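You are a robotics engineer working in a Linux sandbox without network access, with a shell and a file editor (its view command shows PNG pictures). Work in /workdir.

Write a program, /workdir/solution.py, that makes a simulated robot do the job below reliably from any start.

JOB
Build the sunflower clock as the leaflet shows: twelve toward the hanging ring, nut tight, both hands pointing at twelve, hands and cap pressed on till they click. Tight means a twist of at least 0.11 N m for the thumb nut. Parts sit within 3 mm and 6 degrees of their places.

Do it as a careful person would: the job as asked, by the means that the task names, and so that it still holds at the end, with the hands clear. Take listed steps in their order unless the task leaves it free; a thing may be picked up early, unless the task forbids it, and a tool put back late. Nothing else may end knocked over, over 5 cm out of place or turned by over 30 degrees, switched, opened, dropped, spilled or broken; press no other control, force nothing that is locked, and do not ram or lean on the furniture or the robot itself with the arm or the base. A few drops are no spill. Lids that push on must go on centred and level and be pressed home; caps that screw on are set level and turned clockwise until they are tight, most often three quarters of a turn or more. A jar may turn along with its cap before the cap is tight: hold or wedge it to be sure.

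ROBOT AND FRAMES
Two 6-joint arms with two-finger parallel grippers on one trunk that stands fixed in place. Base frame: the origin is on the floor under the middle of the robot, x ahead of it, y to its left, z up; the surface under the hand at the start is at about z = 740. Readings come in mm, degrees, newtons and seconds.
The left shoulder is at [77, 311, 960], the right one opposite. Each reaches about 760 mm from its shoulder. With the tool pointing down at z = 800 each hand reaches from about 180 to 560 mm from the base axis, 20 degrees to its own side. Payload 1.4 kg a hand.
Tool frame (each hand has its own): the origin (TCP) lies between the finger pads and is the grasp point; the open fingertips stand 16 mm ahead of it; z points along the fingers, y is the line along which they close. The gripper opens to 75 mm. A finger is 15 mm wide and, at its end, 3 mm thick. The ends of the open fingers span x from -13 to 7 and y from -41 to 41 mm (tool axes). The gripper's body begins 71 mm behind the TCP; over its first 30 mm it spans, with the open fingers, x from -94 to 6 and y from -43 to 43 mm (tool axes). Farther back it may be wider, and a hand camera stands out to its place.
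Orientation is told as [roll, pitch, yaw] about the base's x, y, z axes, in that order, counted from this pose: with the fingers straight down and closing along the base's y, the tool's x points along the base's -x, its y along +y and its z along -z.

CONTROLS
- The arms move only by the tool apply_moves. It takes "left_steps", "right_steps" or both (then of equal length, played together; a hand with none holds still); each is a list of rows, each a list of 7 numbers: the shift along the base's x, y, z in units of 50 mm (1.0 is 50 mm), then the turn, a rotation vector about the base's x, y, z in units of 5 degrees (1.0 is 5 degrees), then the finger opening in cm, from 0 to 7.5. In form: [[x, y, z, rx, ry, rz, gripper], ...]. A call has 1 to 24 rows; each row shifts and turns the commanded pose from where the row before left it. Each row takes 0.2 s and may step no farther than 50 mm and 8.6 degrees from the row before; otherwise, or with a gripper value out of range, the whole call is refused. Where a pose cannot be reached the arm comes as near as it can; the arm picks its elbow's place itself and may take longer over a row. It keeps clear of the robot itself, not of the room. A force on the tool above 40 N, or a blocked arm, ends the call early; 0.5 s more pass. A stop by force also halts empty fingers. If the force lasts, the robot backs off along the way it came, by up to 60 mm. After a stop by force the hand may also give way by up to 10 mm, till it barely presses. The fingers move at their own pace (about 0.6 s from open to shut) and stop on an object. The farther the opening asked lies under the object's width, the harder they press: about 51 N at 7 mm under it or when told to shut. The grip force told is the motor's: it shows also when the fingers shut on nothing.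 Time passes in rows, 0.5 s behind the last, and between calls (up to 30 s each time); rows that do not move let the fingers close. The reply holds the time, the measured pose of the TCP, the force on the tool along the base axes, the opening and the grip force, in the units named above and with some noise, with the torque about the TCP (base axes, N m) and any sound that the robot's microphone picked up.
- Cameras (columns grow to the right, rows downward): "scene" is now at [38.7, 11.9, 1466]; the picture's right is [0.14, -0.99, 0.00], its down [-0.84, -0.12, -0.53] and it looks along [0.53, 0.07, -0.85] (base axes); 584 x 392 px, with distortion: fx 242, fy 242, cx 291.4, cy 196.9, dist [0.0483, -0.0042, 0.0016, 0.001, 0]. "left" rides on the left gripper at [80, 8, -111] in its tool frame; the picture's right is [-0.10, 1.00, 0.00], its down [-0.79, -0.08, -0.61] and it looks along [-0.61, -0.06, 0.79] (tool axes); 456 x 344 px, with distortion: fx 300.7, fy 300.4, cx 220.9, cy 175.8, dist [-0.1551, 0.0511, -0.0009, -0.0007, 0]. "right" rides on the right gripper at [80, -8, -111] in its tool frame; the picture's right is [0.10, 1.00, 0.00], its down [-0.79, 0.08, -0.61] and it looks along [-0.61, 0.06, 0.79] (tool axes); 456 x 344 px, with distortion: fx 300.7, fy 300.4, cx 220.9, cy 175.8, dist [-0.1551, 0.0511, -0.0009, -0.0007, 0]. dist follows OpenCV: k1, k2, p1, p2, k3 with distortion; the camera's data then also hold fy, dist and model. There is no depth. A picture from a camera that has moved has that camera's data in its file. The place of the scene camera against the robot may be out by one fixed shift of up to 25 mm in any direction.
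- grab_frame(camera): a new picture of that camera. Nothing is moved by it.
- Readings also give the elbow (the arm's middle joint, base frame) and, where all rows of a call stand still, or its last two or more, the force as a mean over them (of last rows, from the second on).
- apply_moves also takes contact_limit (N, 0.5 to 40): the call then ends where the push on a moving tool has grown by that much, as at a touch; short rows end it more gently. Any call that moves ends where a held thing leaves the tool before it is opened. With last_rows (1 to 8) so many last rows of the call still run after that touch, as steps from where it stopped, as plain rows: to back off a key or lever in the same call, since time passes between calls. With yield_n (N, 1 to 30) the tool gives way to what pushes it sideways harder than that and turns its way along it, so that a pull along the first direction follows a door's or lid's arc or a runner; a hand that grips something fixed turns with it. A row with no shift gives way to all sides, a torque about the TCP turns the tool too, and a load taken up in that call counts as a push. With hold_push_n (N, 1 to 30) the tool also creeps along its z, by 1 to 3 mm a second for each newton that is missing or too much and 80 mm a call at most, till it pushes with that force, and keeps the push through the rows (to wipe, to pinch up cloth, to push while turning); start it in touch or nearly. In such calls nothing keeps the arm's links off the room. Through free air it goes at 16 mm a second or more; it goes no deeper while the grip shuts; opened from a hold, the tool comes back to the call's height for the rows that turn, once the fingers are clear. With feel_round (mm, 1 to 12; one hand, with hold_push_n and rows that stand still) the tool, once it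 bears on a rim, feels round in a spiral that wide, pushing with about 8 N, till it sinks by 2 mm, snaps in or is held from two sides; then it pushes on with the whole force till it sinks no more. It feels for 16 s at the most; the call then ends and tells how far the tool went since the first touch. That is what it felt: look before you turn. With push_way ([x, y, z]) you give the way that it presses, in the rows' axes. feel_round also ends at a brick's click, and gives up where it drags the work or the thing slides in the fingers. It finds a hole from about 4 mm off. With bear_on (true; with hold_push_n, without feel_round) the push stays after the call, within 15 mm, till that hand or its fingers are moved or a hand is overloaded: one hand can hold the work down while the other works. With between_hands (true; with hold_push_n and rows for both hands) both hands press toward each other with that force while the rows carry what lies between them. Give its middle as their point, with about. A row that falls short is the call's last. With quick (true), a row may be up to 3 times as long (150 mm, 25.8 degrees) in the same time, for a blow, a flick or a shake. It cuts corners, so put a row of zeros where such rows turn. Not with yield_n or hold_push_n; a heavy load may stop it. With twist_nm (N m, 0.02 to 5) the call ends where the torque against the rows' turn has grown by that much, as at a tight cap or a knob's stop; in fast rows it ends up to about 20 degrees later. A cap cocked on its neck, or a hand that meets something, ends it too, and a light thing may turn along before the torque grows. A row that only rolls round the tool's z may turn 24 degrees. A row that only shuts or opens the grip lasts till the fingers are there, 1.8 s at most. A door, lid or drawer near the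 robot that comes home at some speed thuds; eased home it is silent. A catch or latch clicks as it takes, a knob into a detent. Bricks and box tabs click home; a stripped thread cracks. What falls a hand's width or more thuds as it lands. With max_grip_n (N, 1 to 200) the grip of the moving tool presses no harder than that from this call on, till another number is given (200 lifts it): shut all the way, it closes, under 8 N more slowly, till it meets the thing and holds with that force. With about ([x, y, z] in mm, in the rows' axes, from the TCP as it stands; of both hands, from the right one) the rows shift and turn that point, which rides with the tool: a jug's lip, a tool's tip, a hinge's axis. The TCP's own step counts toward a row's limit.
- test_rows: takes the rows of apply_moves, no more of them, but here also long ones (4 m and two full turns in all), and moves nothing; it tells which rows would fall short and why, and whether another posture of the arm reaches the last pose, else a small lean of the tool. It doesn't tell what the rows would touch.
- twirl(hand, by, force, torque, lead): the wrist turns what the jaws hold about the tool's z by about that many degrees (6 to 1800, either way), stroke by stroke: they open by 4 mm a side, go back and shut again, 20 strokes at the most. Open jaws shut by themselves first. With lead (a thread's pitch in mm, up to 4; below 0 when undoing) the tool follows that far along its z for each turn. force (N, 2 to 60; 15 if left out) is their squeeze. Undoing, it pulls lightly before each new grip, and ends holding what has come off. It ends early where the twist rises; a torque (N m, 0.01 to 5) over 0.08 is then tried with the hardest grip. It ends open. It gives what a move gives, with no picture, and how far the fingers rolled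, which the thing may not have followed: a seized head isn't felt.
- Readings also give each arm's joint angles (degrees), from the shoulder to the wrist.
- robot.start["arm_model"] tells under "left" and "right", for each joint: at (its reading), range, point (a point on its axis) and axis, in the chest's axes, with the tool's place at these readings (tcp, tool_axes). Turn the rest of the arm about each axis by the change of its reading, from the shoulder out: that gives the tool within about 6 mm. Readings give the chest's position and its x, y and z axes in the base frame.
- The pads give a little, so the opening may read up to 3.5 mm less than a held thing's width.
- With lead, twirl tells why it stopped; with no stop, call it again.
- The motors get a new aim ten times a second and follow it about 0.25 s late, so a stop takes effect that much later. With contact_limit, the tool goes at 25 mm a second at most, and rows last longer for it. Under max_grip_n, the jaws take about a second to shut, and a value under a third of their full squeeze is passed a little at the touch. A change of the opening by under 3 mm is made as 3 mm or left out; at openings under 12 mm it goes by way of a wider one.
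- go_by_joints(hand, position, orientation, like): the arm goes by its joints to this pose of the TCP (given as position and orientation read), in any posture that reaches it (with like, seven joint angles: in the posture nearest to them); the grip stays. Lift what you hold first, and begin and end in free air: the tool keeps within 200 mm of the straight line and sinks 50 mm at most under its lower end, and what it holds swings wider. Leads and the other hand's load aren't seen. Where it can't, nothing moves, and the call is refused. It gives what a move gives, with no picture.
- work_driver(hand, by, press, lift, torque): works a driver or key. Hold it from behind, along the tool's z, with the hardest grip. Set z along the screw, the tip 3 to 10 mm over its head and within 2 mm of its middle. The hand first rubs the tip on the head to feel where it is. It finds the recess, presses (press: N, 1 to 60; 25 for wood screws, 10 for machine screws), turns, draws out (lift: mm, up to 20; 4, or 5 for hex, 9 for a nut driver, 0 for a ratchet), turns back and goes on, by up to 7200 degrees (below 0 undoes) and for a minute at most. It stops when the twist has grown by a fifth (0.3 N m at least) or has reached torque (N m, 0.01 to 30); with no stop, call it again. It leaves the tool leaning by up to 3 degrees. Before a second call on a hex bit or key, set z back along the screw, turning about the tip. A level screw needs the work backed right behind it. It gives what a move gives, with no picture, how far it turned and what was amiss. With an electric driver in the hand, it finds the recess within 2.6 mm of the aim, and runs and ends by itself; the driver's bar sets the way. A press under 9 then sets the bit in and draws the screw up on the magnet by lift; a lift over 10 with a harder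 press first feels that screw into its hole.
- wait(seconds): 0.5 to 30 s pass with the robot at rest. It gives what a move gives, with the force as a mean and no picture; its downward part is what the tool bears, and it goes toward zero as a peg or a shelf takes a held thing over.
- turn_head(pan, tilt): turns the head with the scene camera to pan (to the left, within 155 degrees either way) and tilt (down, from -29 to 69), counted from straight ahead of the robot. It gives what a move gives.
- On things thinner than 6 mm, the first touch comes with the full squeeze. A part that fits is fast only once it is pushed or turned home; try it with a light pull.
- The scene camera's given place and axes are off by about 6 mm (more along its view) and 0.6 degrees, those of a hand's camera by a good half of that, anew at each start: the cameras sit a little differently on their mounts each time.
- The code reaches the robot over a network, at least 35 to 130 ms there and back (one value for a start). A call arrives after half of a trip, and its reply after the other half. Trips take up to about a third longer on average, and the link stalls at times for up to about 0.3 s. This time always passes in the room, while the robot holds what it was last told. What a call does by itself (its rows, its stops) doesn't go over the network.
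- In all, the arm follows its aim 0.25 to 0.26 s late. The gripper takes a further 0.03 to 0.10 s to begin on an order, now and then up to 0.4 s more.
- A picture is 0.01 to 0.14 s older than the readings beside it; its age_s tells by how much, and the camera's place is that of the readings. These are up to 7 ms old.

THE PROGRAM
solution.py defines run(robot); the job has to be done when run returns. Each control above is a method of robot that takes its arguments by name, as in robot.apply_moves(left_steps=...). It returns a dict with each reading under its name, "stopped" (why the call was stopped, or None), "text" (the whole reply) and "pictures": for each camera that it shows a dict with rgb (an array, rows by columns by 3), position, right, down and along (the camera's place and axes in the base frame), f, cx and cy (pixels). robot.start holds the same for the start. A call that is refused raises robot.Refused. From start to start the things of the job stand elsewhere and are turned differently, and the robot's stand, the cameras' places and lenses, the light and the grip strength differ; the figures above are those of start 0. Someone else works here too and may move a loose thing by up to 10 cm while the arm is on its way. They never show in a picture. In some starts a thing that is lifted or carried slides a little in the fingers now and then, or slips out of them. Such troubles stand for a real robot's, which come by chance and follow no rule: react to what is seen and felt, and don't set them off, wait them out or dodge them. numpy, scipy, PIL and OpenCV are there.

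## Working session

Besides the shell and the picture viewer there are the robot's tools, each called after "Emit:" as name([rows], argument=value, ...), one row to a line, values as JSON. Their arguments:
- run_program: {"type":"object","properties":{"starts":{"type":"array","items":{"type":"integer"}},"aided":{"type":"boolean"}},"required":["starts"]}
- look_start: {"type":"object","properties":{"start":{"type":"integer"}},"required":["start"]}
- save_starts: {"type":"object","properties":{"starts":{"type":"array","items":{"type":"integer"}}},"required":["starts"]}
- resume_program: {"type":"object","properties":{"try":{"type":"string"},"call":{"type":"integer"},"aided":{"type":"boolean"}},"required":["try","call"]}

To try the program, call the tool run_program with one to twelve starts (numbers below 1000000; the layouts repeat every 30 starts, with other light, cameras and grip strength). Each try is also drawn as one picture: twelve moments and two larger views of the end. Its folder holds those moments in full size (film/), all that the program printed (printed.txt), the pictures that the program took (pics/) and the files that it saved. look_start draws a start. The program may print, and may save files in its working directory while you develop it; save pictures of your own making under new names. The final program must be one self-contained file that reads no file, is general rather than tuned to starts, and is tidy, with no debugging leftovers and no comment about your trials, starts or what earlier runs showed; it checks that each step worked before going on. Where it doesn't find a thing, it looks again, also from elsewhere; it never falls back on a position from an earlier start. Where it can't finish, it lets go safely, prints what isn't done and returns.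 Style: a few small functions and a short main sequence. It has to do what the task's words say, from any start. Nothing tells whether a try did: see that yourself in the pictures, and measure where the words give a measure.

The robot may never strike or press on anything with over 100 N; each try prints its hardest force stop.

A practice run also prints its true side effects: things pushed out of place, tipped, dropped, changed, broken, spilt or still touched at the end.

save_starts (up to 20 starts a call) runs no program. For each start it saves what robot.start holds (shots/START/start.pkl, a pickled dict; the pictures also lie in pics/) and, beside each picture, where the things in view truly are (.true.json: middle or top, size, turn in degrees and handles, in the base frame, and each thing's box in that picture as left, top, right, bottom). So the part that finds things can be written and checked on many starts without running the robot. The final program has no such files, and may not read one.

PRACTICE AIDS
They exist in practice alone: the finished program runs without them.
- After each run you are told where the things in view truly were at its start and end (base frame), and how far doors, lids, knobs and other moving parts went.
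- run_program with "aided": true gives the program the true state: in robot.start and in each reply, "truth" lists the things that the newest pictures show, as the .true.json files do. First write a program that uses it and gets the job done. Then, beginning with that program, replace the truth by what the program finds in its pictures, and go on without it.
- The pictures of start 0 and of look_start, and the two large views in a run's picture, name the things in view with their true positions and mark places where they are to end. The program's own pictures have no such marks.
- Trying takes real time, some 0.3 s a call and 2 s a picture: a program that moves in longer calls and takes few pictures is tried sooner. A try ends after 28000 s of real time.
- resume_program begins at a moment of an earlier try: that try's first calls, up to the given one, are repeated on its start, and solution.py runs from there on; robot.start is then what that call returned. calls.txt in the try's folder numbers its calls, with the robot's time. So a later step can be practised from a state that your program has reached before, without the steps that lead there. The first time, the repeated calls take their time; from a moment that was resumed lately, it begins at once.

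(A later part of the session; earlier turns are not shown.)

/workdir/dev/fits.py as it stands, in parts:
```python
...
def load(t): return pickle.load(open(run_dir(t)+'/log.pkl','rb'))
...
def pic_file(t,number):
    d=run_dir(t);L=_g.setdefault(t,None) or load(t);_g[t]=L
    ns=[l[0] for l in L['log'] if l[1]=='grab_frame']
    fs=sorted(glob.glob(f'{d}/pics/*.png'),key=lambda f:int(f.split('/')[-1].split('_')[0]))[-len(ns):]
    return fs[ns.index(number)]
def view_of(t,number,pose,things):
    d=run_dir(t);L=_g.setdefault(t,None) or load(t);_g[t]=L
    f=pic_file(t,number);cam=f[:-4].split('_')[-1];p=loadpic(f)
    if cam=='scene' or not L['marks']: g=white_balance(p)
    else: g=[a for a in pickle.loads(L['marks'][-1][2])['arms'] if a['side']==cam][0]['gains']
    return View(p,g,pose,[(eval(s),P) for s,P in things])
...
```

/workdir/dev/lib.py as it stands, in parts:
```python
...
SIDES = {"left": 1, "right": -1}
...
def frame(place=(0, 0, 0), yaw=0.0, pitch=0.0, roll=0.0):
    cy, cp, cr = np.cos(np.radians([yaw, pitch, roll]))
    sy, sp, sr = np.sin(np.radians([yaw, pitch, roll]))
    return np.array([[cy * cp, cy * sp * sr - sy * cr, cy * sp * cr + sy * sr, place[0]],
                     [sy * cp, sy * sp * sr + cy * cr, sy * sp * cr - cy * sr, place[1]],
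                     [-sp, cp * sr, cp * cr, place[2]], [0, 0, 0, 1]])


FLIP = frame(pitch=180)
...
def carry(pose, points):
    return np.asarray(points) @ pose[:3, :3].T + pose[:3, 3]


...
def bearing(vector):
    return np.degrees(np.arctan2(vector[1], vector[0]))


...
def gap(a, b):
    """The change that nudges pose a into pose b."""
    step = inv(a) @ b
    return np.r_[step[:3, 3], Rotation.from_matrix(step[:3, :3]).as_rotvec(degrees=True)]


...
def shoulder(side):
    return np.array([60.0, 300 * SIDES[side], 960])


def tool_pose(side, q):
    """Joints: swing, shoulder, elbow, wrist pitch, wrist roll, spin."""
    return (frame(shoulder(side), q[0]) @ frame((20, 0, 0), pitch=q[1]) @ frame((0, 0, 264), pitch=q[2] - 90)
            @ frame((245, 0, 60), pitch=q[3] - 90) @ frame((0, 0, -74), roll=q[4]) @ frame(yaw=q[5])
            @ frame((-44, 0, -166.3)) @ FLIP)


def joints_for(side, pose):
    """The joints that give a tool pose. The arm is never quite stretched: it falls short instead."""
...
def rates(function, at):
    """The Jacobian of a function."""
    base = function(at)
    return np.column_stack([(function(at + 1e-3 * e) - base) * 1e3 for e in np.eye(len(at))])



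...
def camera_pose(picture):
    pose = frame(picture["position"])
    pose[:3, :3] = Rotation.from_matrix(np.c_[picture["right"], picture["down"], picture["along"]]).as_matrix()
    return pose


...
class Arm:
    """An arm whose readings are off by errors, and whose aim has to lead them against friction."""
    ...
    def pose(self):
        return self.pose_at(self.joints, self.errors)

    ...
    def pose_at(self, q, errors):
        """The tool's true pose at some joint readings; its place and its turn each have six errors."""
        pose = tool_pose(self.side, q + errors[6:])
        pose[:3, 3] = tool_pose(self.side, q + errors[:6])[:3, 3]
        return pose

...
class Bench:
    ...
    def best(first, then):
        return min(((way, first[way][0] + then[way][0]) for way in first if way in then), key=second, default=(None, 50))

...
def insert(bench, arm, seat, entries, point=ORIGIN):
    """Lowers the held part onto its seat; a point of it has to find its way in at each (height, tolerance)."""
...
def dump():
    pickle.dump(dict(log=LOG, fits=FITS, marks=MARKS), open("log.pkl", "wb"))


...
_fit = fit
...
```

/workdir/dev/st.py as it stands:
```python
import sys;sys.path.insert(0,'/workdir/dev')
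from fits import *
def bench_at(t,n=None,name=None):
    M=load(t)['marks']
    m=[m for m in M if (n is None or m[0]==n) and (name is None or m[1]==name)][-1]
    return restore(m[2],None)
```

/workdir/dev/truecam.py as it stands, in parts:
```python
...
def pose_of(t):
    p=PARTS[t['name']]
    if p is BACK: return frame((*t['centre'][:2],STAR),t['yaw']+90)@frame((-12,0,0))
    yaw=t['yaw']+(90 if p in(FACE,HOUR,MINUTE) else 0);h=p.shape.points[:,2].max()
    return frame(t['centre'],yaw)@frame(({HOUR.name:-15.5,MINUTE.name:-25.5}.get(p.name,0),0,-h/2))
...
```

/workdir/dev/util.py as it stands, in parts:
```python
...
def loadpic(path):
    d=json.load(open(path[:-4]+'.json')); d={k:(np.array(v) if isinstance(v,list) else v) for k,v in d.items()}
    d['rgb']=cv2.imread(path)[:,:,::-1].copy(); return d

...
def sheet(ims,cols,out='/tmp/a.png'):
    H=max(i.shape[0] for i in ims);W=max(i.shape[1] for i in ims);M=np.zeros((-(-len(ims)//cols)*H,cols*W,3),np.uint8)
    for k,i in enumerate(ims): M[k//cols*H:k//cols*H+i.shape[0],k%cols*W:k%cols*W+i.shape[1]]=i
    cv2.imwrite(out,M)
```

View /tmp/a.png

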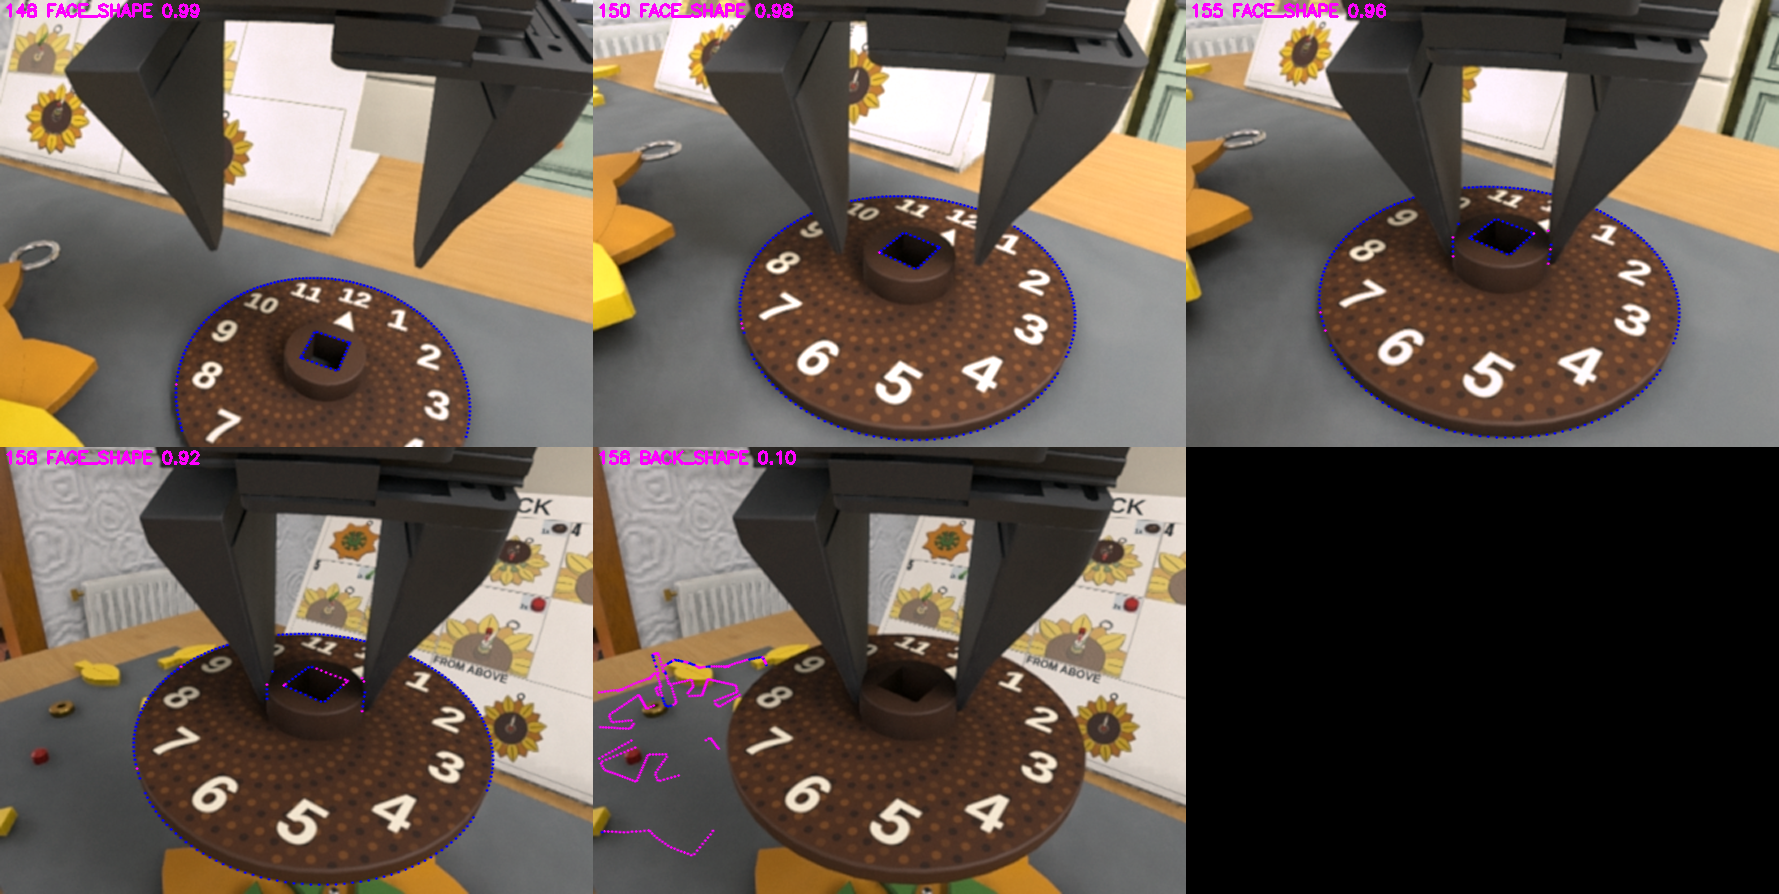

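```bash
cd /workdir && cat > dev/dq.py <<'E'
"""dq.py side try... : true minus read joints at the pictures"""
import sys;sys.path.insert(0,'/workdir/dev')
from st import *
from truecam import pose_of
np.set_printoptions(precision=1,suppress=True,linewidth=200,formatter={'float':lambda x:f'{x:6.1f}'})
NAME={'BACK_SHAPE':'clock back','FACE_SHAPE':'seed face','PETAL_SHAPE':'wooden petal'}
def rows(side,t):
    L=load(t);log={l[0]:l for l in L['log']};arm=[a for a in pickle.loads(L['marks'][-1][2])['arms'] if a['side']==side][0];best={}
    for f in L['fits']:
        if f['shape'] in NAME and log[f['n']][2].get('camera')==side and f['share']>.75:
            k=f['n'];
            if k not in best or (f['shape']=='BACK_SHAPE',f['share'])>(best[k]['shape']=='BACK_SHAPE',best[k]['share']): best[k]=f
    for n,f in sorted(best.items()):
        v=view_of(t,*f['views'][0]);P,sh=lib._fit([v],eval(f['shape']),f['pose'],(20,20,20,10,10,10),(3,2,2))
        T=[x for x in log[n][3].get('truth',[]) if x['name']==NAME[f['shape']]]
        if not T: continue
        x=min(T,key=lambda x:norm(x['centre']-P[:3,3]))
        if x['tilt']>1: continue
        tool=pose_of(x)@inv(P)@v.pose@inv(arm['mount'])
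        rd=camera_pose(loadpic(pic_file(t,n)))@inv(arm['told_mount']);q=joints_for(side,rd)
        yield n,f['shape'][:4],q,joints_for(side,tool)-q,tool[:3,3]-rd[:3,3],rd[:3,:3]@gap(rd,tool)[3:],rd
if __name__=='__main__':
    for t in sys.argv[2:]:
        last=None
        for n,s,q,dq,dp,dr,rd in rows(sys.argv[1],t):
            if last is None or abs(q-last).max()>3: print(t,n,s,q,'dq',dq,'dp',dp,'dr',dr);last=q
E
python dev/dq.py right 015 018 020; python dev/dq.py left 015 019
```

```text
015 17 BACK [  41.7   14.0   86.2   64.6    0.1    0.4] dq [  -5.0    7.4   -7.0   10.6    2.9    7.2] dp [   6.8  -29.5  -11.3] dr [  -5.4    9.3    2.6]
015 19 BACK [  34.1   39.9   59.2   58.5    7.7   43.9] dq [  -2.8   11.4  -17.2   17.1    2.3    4.9] dp [   1.0  -23.4  -20.0] dr [  -5.0    9.3    2.5]
015 21 BACK [  43.4   46.8   55.9   46.1   -2.7   -3.1] dq [  -3.9    9.4  -14.2   15.8    3.6    5.8] dp [   7.6  -34.1  -24.9] dr [  -6.8    8.8    3.0]
015 23 BACK [  58.4   44.1   60.2   52.2  -23.3  -55.6] dq [  -5.1    5.7   -6.5   10.1    3.9    7.3] dp [  16.0  -43.1  -26.3] dr [  -9.0    7.9    2.7]
015 29 PETA [  32.8   31.3   97.6   43.0  -12.3 -104.7] dq [  -4.6    7.2   -9.4   12.2    2.6    6.0] dp [  -0.5  -29.3  -13.8] dr [  -3.7   10.8    1.5]
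015 31 PETA [  21.5   34.7  109.5   25.3   13.3  -93.8] dq [  -3.1    6.9  -10.0   14.0    1.8    4.6] dp [  -1.9  -18.8  -11.0] dr [  -2.0    9.7    1.5]
015 36 PETA [  21.4   37.8  110.2   21.0   14.9  -93.7] dq [  -3.1    6.3   -9.9   14.1    1.8    5.2] dp [  -1.3  -18.6   -9.2] dr [  -1.8    9.0    2.1]
015 58 PETA [  42.0    7.3  133.2   23.9    3.1   47.3] dq [  -8.7    9.7  -10.6   15.5    5.1   10.6] dp [  10.9  -34.0   -9.4] dr [  -5.4   12.8    2.5]
015 60 PETA [  42.0   14.9  136.8   11.7    5.3   47.1] dq [ -10.6    9.4  -11.7   18.4    8.2   12.2] dp [   9.4  -36.6  -11.7] dr [  -3.4   15.0    2.7]
015 69 BACK [  34.0   52.6   58.6   56.8    7.0   80.2] dq [  -2.8   10.3  -17.0   17.7    1.7    4.7] dp [  -2.7  -25.7  -15.6] dr [  -4.6    9.4    2.1]
018 58 PETA [  42.0    7.4  133.1   24.1    3.2   47.4] dq [  -6.8    7.6   -6.9   11.0    3.2    8.0] dp [   6.2  -31.0  -12.4] dr [  -5.4    9.7    1.6]
018 60 PETA [  41.3   13.3  137.8   12.0    5.3   48.3] dq [  -6.2    6.9   -7.1   11.7    3.0    7.9] dp [   4.3  -29.3  -13.2] dr [  -5.4    9.3    2.1]
018 68 PETA [  40.9   18.6  138.1    7.0    5.0   48.8] dq [  -6.2    6.4   -7.6   12.9    3.4    8.2] dp [   3.9  -28.4  -11.7] dr [  -5.1    9.6    2.5]
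018 71 BACK [  34.4   53.0   59.2   56.7    7.1   80.4] dq [  -2.8   10.7  -17.5   18.0    1.7    4.7] dp [  -2.5  -25.9  -15.7] dr [  -4.7    9.5    2.0]
018 73 BACK [  33.7   53.8   61.7   52.3    7.9   81.2] dq [  -2.8   10.3  -17.3   18.1    1.6    4.7] dp [  -2.4  -26.0  -14.8] dr [  -4.7    9.4    2.0]
018 87 BACK [  33.5   52.9   57.8   58.7    8.0   81.4] dq [  -2.7   10.3  -16.1   16.7    2.0    4.2] dp [  -4.5  -24.4  -18.5] dr [  -4.1    9.5    1.7]
018 90 PETA [   0.3   37.5   86.9   44.9   -1.9   -3.1] dq [  -0.9   10.0  -15.4   16.3    2.9    3.1] dp [  -4.7   -0.1   -4.5] dr [   2.7   10.9    2.5]
018 92 PETA [  -3.6   25.0  107.8   30.8  -11.0  -58.2] dq [  -0.4    7.7  -10.1   12.0    2.5    2.3] dp [  -6.5    4.3  -12.2] dr [   2.7    9.9    2.3]
018 94 PETA [  -3.7   30.1  109.8   24.8  -10.7  -57.7] dq [  -0.3    7.4  -10.5   12.8    1.9    1.9] dp [  -6.1    3.4  -10.8] dr [   2.2    9.9    1.9]
018 102 PETA [  -3.8   33.7  110.3   21.2   -9.9  -57.4] dq [  -0.1    7.1  -11.1   13.7    1.6    1.8] dp [  -5.4    3.4   -9.1] dr [   2.0    9.9    1.9]
018 111 PETA [ -10.6    4.6  137.4   26.0  -12.1  -79.6] dq [   0.1    9.2   -8.7   10.0    2.8    1.5] dp [  -3.8    9.9  -11.8] dr [   4.6   10.1    1.9]
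018 113 PETA [ -10.1   11.3  140.5   15.6  -12.4  -80.3] dq [  -0.4    8.4   -9.3   11.2    2.9    1.7] dp [  -4.1    7.5  -11.8] dr [   4.5   10.1    1.6]
018 120 PETA [ -10.3   16.9  140.9   10.1  -11.7  -80.3] dq [   0.0    7.0   -8.8   11.3    2.6    1.7] dp [  -3.8    8.5   -9.9] dr [   4.1    9.2    2.0]
018 124 BACK [  37.1   37.1   86.9   36.9    3.2   33.2] dq [  -3.7    7.6  -10.7   14.1    2.2    4.9] dp [   3.0  -29.4  -14.7] dr [  -5.3    9.3    1.6]
018 126 BACK [  37.6   38.4   90.3   31.9    3.4   32.8] dq [  -3.8    7.3  -10.5   14.2    2.1    5.1] dp [   3.9  -30.6  -14.4] dr [  -5.5    9.1    1.7]
018 146 BACK [  37.9   36.2   87.8   37.1    4.2   32.5] dq [  -3.8    7.8  -10.0   13.4    2.5    5.1] dp [   3.0  -29.8  -17.8] dr [  -5.3    9.4    1.7]
020 148 FACE [  19.7   57.9   50.0   38.9   -3.7   -4.5] dq [  -1.9    5.7   -8.4   13.7    3.1    4.2] dp [ -11.0  -18.3  -25.6] dr [  -2.9   10.9    3.3]
020 150 FACE [  18.2   59.6   57.8   31.6    1.9    8.4] dq [  -1.8    9.4  -16.1   18.0    2.6    4.1] dp [  -8.5  -16.5  -22.9] dr [  -2.8   10.8    3.1]
020 155 FACE [  18.2   60.1   59.8   27.8    1.8    8.5] dq [  -1.9   10.1  -18.1   19.2    2.9    4.2] dp [  -7.1  -16.8  -21.2] dr [  -2.6   10.7    3.1]
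015 7 BACK [ -20.9   -7.8  109.3   64.0   -0.1   -0.1] dq [  -0.1    0.9   -0.2    0.4    0.5   -2.4] dp [   0.7    2.7   -2.7] dr [   1.4    0.7   -2.3]
015 9 BACK [ -34.5   27.8   79.3   62.4   10.2   52.5] dq [   0.2    1.6   -1.8    1.9    0.9   -2.7] dp [   0.8    5.6   -3.0] dr [   2.3    1.1   -2.3]
015 11 BACK [ -22.0   25.8   93.5   39.6   -1.0    2.3] dq [  -0.2    1.6   -1.8    1.9    0.9   -2.4] dp [   1.1    2.6   -3.5] dr [   2.1    0.9   -2.1]
015 13 BACK [  -3.7   22.7   95.1   47.2  -22.5  -53.7] dq [  -0.6    1.2   -1.3    1.2    0.6   -1.6] dp [   1.3   -2.0   -2.8] dr [   1.0    0.4   -1.9]
015 46 BACK [ -21.5   58.5   42.6   67.9    3.4   25.4] dq [   0.0    0.8   -1.0    2.2    0.4   -2.7] dp [  -0.7    3.8   -2.7] dr [   1.6    1.7   -2.6]
015 48 BACK [ -21.6   62.5   45.0   61.8    3.1   23.8] dq [   0.1    1.6   -3.3    3.4    0.8   -2.4] dp [   0.4    5.0    0.6] dr [   1.8    1.3   -2.2]
015 55 BACK [ -35.8   49.7   60.2   59.8    7.2   40.0] dq [   0.4    2.5   -3.8    3.1    0.9   -3.1] dp [   3.5    7.3   -3.8] dr [   2.5    1.0   -2.5]
019 160 BACK [ -31.4   51.8   66.1   61.5    4.1  -70.5] dq [  -0.0    2.0   -3.6    3.1    0.5   -3.1] dp [   3.6    0.1    0.1] dr [   1.3    1.3   -3.1]
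019 166 BACK [ -30.7   55.5   65.7   58.8    5.4  -71.4] dq [   0.1    2.0   -3.7    3.2    0.5   -3.2] dp [   4.4    0.6    0.4] dr [   1.3    1.3   -3.2]
019 186 BACK [ -30.7   54.1   61.0   67.2    5.5  -71.5] dq [  -0.1    2.5   -4.0    3.0    0.5   -3.0] dp [   4.0   -0.9   -1.9] dr [   1.2    1.4   -3.1]
019 188 PETA [   5.2   58.6   51.0   69.8  -10.3  -90.4] dq [  -0.3    3.0   -5.4    4.2   -0.1   -1.9] dp [   2.1   -2.6   -1.0] dr [  -0.2    1.4   -2.2]
019 190 PETA [   3.3   61.4   53.7   63.7   -9.7  -90.9] dq [  -0.4    3.0   -5.9    4.6   -0.1   -1.9] dp [   2.6   -3.5   -0.3] dr [  -0.2    1.5   -2.2]
019 198 PETA [   3.3   64.0   54.6   60.3  -10.8  -91.1] dq [  -0.3    2.9   -5.9    4.9    0.2   -2.0] dp [   1.9   -1.9    0.4] dr [   0.2    1.6   -2.2]
019 201 BACK [ -28.3   34.1   96.0   39.4   -6.3  -30.6] dq [   0.1    1.4   -2.1    2.2    0.6   -3.2] dp [   3.5    3.2   -0.9] dr [   1.5    0.5   -2.9]
019 203 BACK [ -28.8   38.6   92.5   41.1   -4.7  -29.8] dq [   0.2    1.4   -2.3    2.2    0.7   -3.1] dp [   4.7    3.8   -0.4] dr [   1.5    0.4   -2.8]
019 222 BACK [ -28.8   36.5   95.6   37.4   -6.5  -30.3] dq [   0.2    1.7   -2.5    2.5    1.0   -3.3] dp [   4.6    4.8   -1.9] dr [   2.0    0.5   -2.9]
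```

```bash
cd /workdir && cat > dev/em.py <<'E'
import sys;sys.path.insert(0,'/workdir/dev')
from dq import *
from scipy.optimize import least_squares
def ik(side,pose):
    wrist = carry(pose, (-44, 0, -166.3)) - shoulder(side)
    swing = bearing(wrist)
    turn = frame(yaw=-swing) @ pose @ FLIP
    pitch = np.arctan2(turn[0, 2], turn[2, 2])
    roll, spin = -np.arcsin(turn[1, 2]), np.arctan2(turn[1, 0], turn[1, 1])
    fore, up = np.hypot(245, 60), wrist[2] + 74 * np.cos(pitch)
    out = norm(wrist[:2]) - 20 + 74 * np.sin(pitch)
    bend = np.arccos(np.clip((out ** 2 + up ** 2 - 264 ** 2 - fore ** 2) / (2 * 264 * fore), -1, 1))
    lift = np.arctan2(out, up) - np.arctan2(fore * np.sin(bend), 264 + fore * np.cos(bend))
    elbow = bend + np.arctan2(60, 245)
    return np.r_[swing, np.degrees([lift, elbow, pitch - lift - elbow + np.pi, roll, spin])]
def torque(side,q):
    def U(q):
        f=frame(shoulder(side),q[0])@frame((20,0,0),pitch=q[1]);e=f@frame((0,0,264),pitch=q[2]-90);w=e@frame((245,0,60),pitch=q[3]-90);g=w@frame((0,0,-74),roll=q[4])@frame(yaw=q[5])
        return np.array([1.2*carry(f,(0,0,132))[2]+1.*carry(e,(120,0,40))[2]+.4*carry(w,(0,0,-50))[2]+.9*carry(g,(0,0,-60))[2]])*9.81e-3
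    return -rates(U,q)[0]*57.3
def data(side,tries):
    D=[]
    for t in tries:
        last=None
        for n,s,q,dq,dp,dr,rd in rows(side,t):
            T=rd.copy();T[:3,3]+=dp;T[:3,:3]=Rotation.from_rotvec(dr,degrees=True).as_matrix()@rd[:3,:3]
            if (last is None or abs(q-last).max()>3) and not (t=='015' and n in (58,60)): D.append((rd,T,s));last=q
    return D
def models(side):
    sag=lambda q,x:np.r_[0,x[0],x[0],x[1],x[1],0]*torque(side,q)
    return {
 'dq':(6,lambda P,x:tool_pose(side,ik(side,P)+x)),
 'two sets':(12,lambda P,x:Arm.pose_at(type('A',(),{'side':side}),ik(side,P),x)),
 'dq then A':(9,lambda P,x:frame(x[6:9])@tool_pose(side,ik(side,P)+x[:6])),
 'A then dq':(9,lambda P,x:tool_pose(side,ik(side,frame(x[6:9])@P)+x[:6])),
 'dq+sag':(8,lambda P,x:tool_pose(side,(q:=ik(side,P))+x[:6]+sag(q,x[6:]))),
 'dq+sag then A':(11,lambda P,x:frame(x[6:9])@tool_pose(side,(q:=ik(side,P))+x[:6]+sag(q,x[9:]))),
 'A then dq+sag':(11,lambda P,x:tool_pose(side,(q:=ik(side,frame(x[6:9])@P))+x[:6]+sag(q,x[9:]))),
 'dq gain':(12,lambda P,x:tool_pose(side,(q:=ik(side,P))+x[:6]+x[6:]*(q-[0,40,80,45,0,0])/50)),
    }
def fitall(side,D):
    for name,(n,f) in models(side).items():
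        res=lambda x:np.array([np.r_[(M:=f(P,x))[:3,3]-T[:3,3],gap(T,M)[3:]] for P,T,s in D])
        r=least_squares(lambda x:np.r_[(res(x)*[1,1,1,3,3,3]).ravel(),x/100],np.zeros(n),loss='soft_l1')
        print(f'{name:14}',np.sqrt((res(r.x)**2).mean(0)),'x',r.x)
if __name__=='__main__':
    out={}
    for side,tr in (('right',['015','018','020']),('left',['015','019'])):
        out[side]=D=data(side,tr);print(side,len(D));fitall(side,D)
    pickle.dump(out,open('/tmp/em.pkl','wb'))
E
python dev/em.py
```

```text
right 27
dq             [   4.7   13.2    6.3    0.7    0.8    0.4] x [  -2.9    7.6  -10.6   13.3    2.6    4.7]
two sets       [   3.6   12.5    3.6    0.5    0.5    0.4] x [  -3.0    4.0   -4.1    6.0    2.0    0.4   -0.0    3.5    3.5    3.5    2.2    1.8]
dq then A      [   3.1    1.6    1.9    0.5    0.5    0.4] x [  -0.2    0.7   -0.1   10.2    2.3    2.0   39.2   -5.8   -5.8]
A then dq      [   2.6    2.1    2.0    0.7    0.5    0.4] x [  -0.1    0.6   -0.2   10.5    1.6    1.9   40.6   -6.6   -6.1]
dq+sag         [   4.6   12.8    4.6    0.9    0.7    0.4] x [  -2.9   10.0  -10.0   12.2    2.6    4.6   -0.2    3.0]
dq+sag then A  [   2.7    1.5    1.9    0.4    0.4    0.4] x [  -0.2   -0.6    0.1    9.5    2.2    2.0   40.1   -5.0   -7.6    0.1    1.4]
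A then dq+sag  [   2.8    1.8    2.0    0.5    0.5    0.4] x [  -0.1   -1.0    0.3    9.8    1.6    1.9   41.9   -5.5   -8.8    0.1    1.3]
dq gain        [   3.2    7.7    3.5    0.9    0.9    1.2] x [  -0.8    7.5  -10.3   12.8    2.5    4.0   -3.3   -2.0   -0.1   -0.4   -1.4    0.7]
left 16
dq             [   1.9    2.6    2.6    0.3    0.4    0.4] x [  -0.0    1.5   -2.4    2.3    0.6   -2.7]
two sets       [   1.5    2.2    1.1    0.2    0.3    0.4] x [  -0.4   -0.2    0.7   -0.6    1.3   -5.0    0.6    0.6    0.5    0.6    0.5   -3.2]
dq then A      [   0.7    1.3    1.2    0.2    0.3    0.3] x [   0.1   -0.5   -0.0    2.2    0.5   -2.8    7.8   -4.3   -5.0]
A then dq      [   0.7    1.3    1.2    0.2    0.3    0.3] x [   0.1   -0.5   -0.1    2.3    0.5   -2.8    7.7   -4.2   -5.2]
dq+sag         [   1.5    2.7    1.6    0.4    0.5    0.4] x [  -0.0    3.0   -1.9    2.3    0.6   -2.8   -0.1    0.4]
dq+sag then A  [   0.7    1.2    1.2    0.2    0.3    0.3] x [   0.1   -1.5    0.0    2.1    0.5   -2.8    8.8   -4.7   -5.8    0.1   -0.0]
A then dq+sag  [   0.7    1.3    1.2    0.2    0.3    0.3] x [   0.1   -1.5   -0.1    2.3    0.5   -2.8    8.6   -4.5   -6.4    0.1   -0.1]
dq gain        [   1.0    1.5    1.5    0.4    0.5    0.6] x [  -0.3    1.7   -2.6    2.3    0.6   -2.8   -0.8   -0.6    0.3    0.3    1.1    0.0]
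```

```bash
cd /workdir && ls runs/020*/film; python - <<'E'
import cv2,glob,sys
sys.path.insert(0,'/workdir/dev')
from em import *
fs=sorted(glob.glob('/workdir/runs/020*/film/*.png'))
sheet([cv2.imread(f) for f in fs[-4:]],4)
L=load('020');b=bench_at('020')
l=[l for l in L['log'] if l[0]==157][0];a0=[l for l in L['log'] if l[0]==156][0][4][1][0]
P=tool_pose('right',a0)
for r in l[2]['right_steps']:
    Q=P.copy();Q[:3,3]+=np.array(r[:3])*50;Q[:3,:3]=Rotation.from_rotvec(np.array(r[3:6])*5,degrees=True).as_matrix()@P[:3,:3];P=Q
    print(P[:3,3],ik('right',P),ik('right',frame((40.6,-6.6,-6.1))@P))
print(l[3]['text'][-900:]); print(l[3].get('right_elbow'))
E
```

```text
00_203s.png
01_203s.png
02_203s.png
03_214s.png
04_214s.png
05_214s.png
06_214s.png
07_214s.png
08_214s.png
09_219s.png
10_219s.png
11_219s.png
[ 616.6 -120.2  860.9] [  18.3   55.0   54.9   36.3    1.1    9.2] [  16.4   76.7   13.8   55.7    2.2   10.8]
[ 614.1 -121.0  891.5] [  18.3   53.5   50.6   42.0    1.1    9.2] [  16.3   73.4   13.8   59.0    2.2   10.8]
[ 612.1 -121.7  915.8] [  18.3   53.1   45.9   47.2    1.1    9.2] [  16.3   70.8   13.8   61.6    2.2   10.8]
[ 608.5 -122.9  900.6] [  18.3   56.4   42.0   50.9    1.1    9.2] [  16.4   72.2   13.8   63.4    2.1   10.8]
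[ 608.2 -123.0  906.0] [  18.3   56.5   40.7   52.2    1.1    9.2] [  16.4   71.6   13.8   64.0    2.1   10.8]
[ 599.3 -100.5  919.2] [  20.7   53.3   44.2   49.9    0.4    6.7] [  18.6   70.2   13.8   63.5    1.5    8.4]
[ 590.4  -78.0  932.4] [  23.2   50.8   46.5   48.3   -0.5    4.2] [  20.9   68.9   13.8   62.9    0.8    6.1]
[ 566.8  -43.4  933.0] [  27.4   48.2   51.0   46.3   -1.7    0.9] [  24.8   68.5   13.8   63.2   -0.3    3.1]
[ 540.6  -11.4  933.3] [  31.7   45.6   55.5   44.3   -3.0   -2.3] [  28.8   58.8   32.8   53.8   -1.3    0.1]
[ 512.0   17.8  933.2] [  35.9   43.0   60.0   42.4   -4.2   -5.6] [  32.7   53.4   43.0   48.9   -2.4   -2.9]
[ 481.4   44.1  932.8] [  40.2   40.5   64.6   40.4   -5.4   -8.8] [  36.7   49.0   51.2   45.1   -3.4   -5.9]
[ 449.1   67.3  932.1] [  44.4   37.9   69.1   38.5   -6.7  -12.1] [  40.7   45.1   58.4   41.7   -4.5   -8.9]
[ 449.1   67.3  932.1] [  44.4   37.9   69.1   38.5   -6.7  -12.1] [  40.7   45.1   58.4   41.7   -4.5   -8.9]
[ 449.1   67.3  932.1] [  44.4   37.9   69.1   38.5   -6.7  -12.1] [  40.7   45.1   58.4   41.7   -4.5   -8.9]
t: 219.3
left_position: [271.6, 451.9, 1014.3]
left_orientation: [-0.4, -17.2, 3.8]
left_wrist_force: [0.6, 1.0, -0.1]
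left_mean force: [0.84, 0.41, 0.04]
left_ft_torque: [-0.02, 0.0, 0.05]
left_width: 29.6
left_finger_force: 0.0
left_joint angles: [-36.7, -7.2, 0.0, 102.8, 70.0, 80.5, -31.8]
left_elbow: [49.1, 292.0, 1222.0]
right_position: [445.1, 65.7, 916.2]
right_orientation: [1.4, -32.6, 31.1]
right_wrist_force: [6.5, 7.0, 0.6]
right_mean force: [6.38, 6.95, 0.52]
right_ft_torque: [-0.06, 0.06, 0.1]
right_width: 34.4
right_finger_force: 50.6
right_joint angles: [44.4, 39.6, 0.0, 68.9, 39.3, 95.7, 11.2]
right_elbow: [194.1, -168.0, 1162.8]
right joints allow a turn about the tool's z of: [100.0, -130.0]
chest position: [-0.1, -0.1, 960.0]
chest axes: [[1.0, 0.0, 0.0], [0.0, 1.0, 0.0], [0.0, 0.0, 1.0]]
head pan, tilt: [5.1, 58.0]
[194.1, -168.0, 1162.8]
```

View /tmp/a.png

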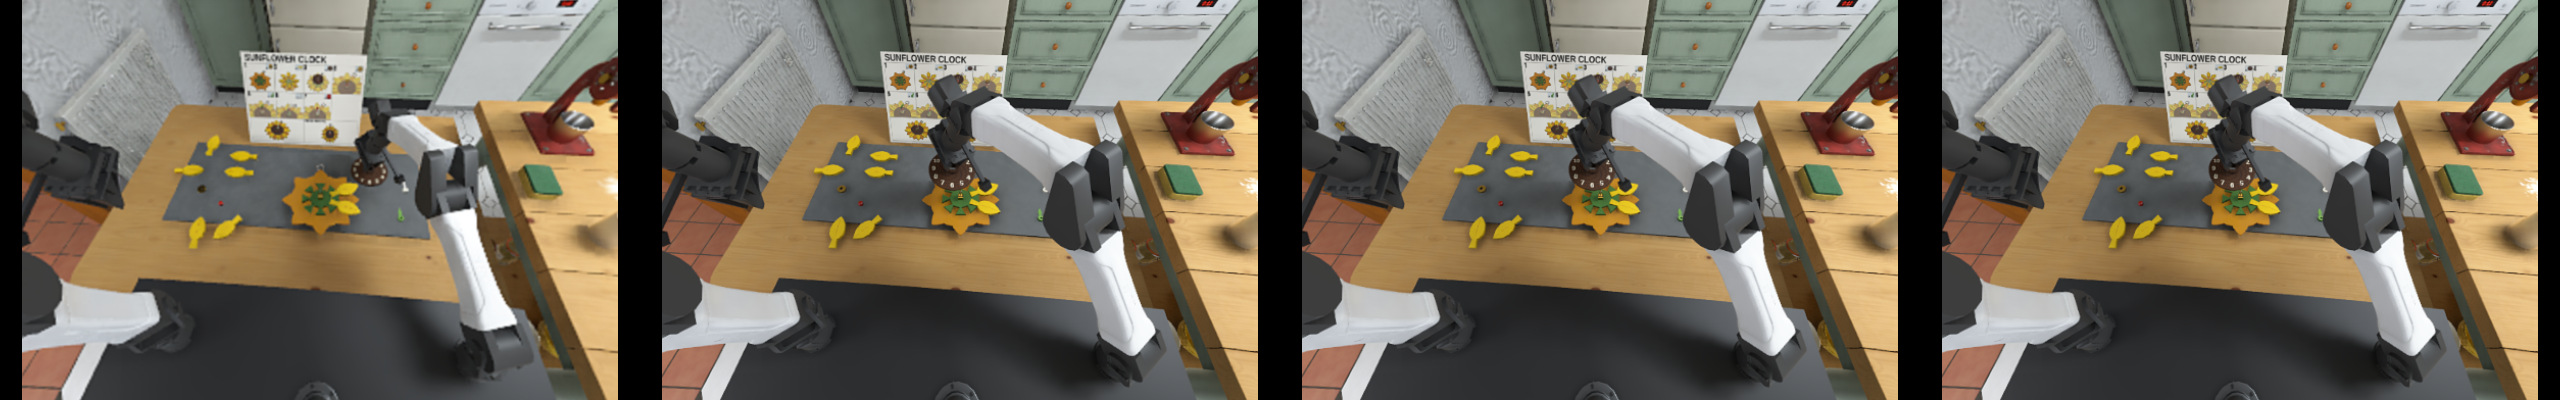

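```bash
cd /workdir && cat > /tmp/d.py <<'E'
import sys;sys.path.insert(0,'/workdir/dev')
from em import *
S=[x for x in pickle.load(open('dev/starterr.pkl','rb')) if x[4]>.7];print(len(S))
R=[]
for s,side,P,T,sh in S:
    q=ik(side,P)
    r=least_squares(lambda d:gap(T,tool_pose(side,q+np.r_[0,0,0,d]))[3:],np.zeros(3));d=r.x
    A=T[:3,3]-tool_pose(side,q+np.r_[0,0,0,d])[:3,3];R.append((side,d,A))
for side in SIDES:
    d=np.array([r[1] for r in R if r[0]==side]);A=np.array([r[2] for r in R if r[0]==side])
    X=np.c_[d,np.ones(len(d))];B=np.linalg.lstsq(X,A,rcond=None)[0]
    print(side,len(d),'std',d.std(0),'mean',d.mean(0),'max',abs(d).max(0));print(B.T.round(2),'res',(A-X@B).std(0))
    print(-rates(lambda q:tool_pose(side,q)[:3,3],np.array([0,30,90,60.,0,0]))[:,3:])
E
python /tmp/d.py
```

```text
55
left 29 std [   1.8    1.2    2.0] mean [   0.2   -0.2   -0.4] max [   4.0    3.0    4.6]
[[   4.3    1.2   -0.1   -0.5]
 [  -0.1   -1.8    0.5   -1.0]
 [  -0.6    0.8    0.2    0.3]] res [   1.3    2.2    2.0]
[[   4.2   -0.0   -0.0]
 [  -0.0   -2.9    0.8]
 [  -0.8   -0.0   -0.0]]
right 26 std [   3.2    1.5    1.9] mean [  -0.5   -0.6   -0.4] max [  10.4    3.6    5.4]
[[   4.3    2.3    0.9   -2.9]
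 [   0.1   -2.5    0.4    1.2]
 [  -0.7    0.1    0.0    1.6]] res [   4.1    2.5    5.6]
[[   4.2   -0.0   -0.0]
 [  -0.0   -2.9    0.8]
 [  -0.8   -0.0   -0.0]]
```

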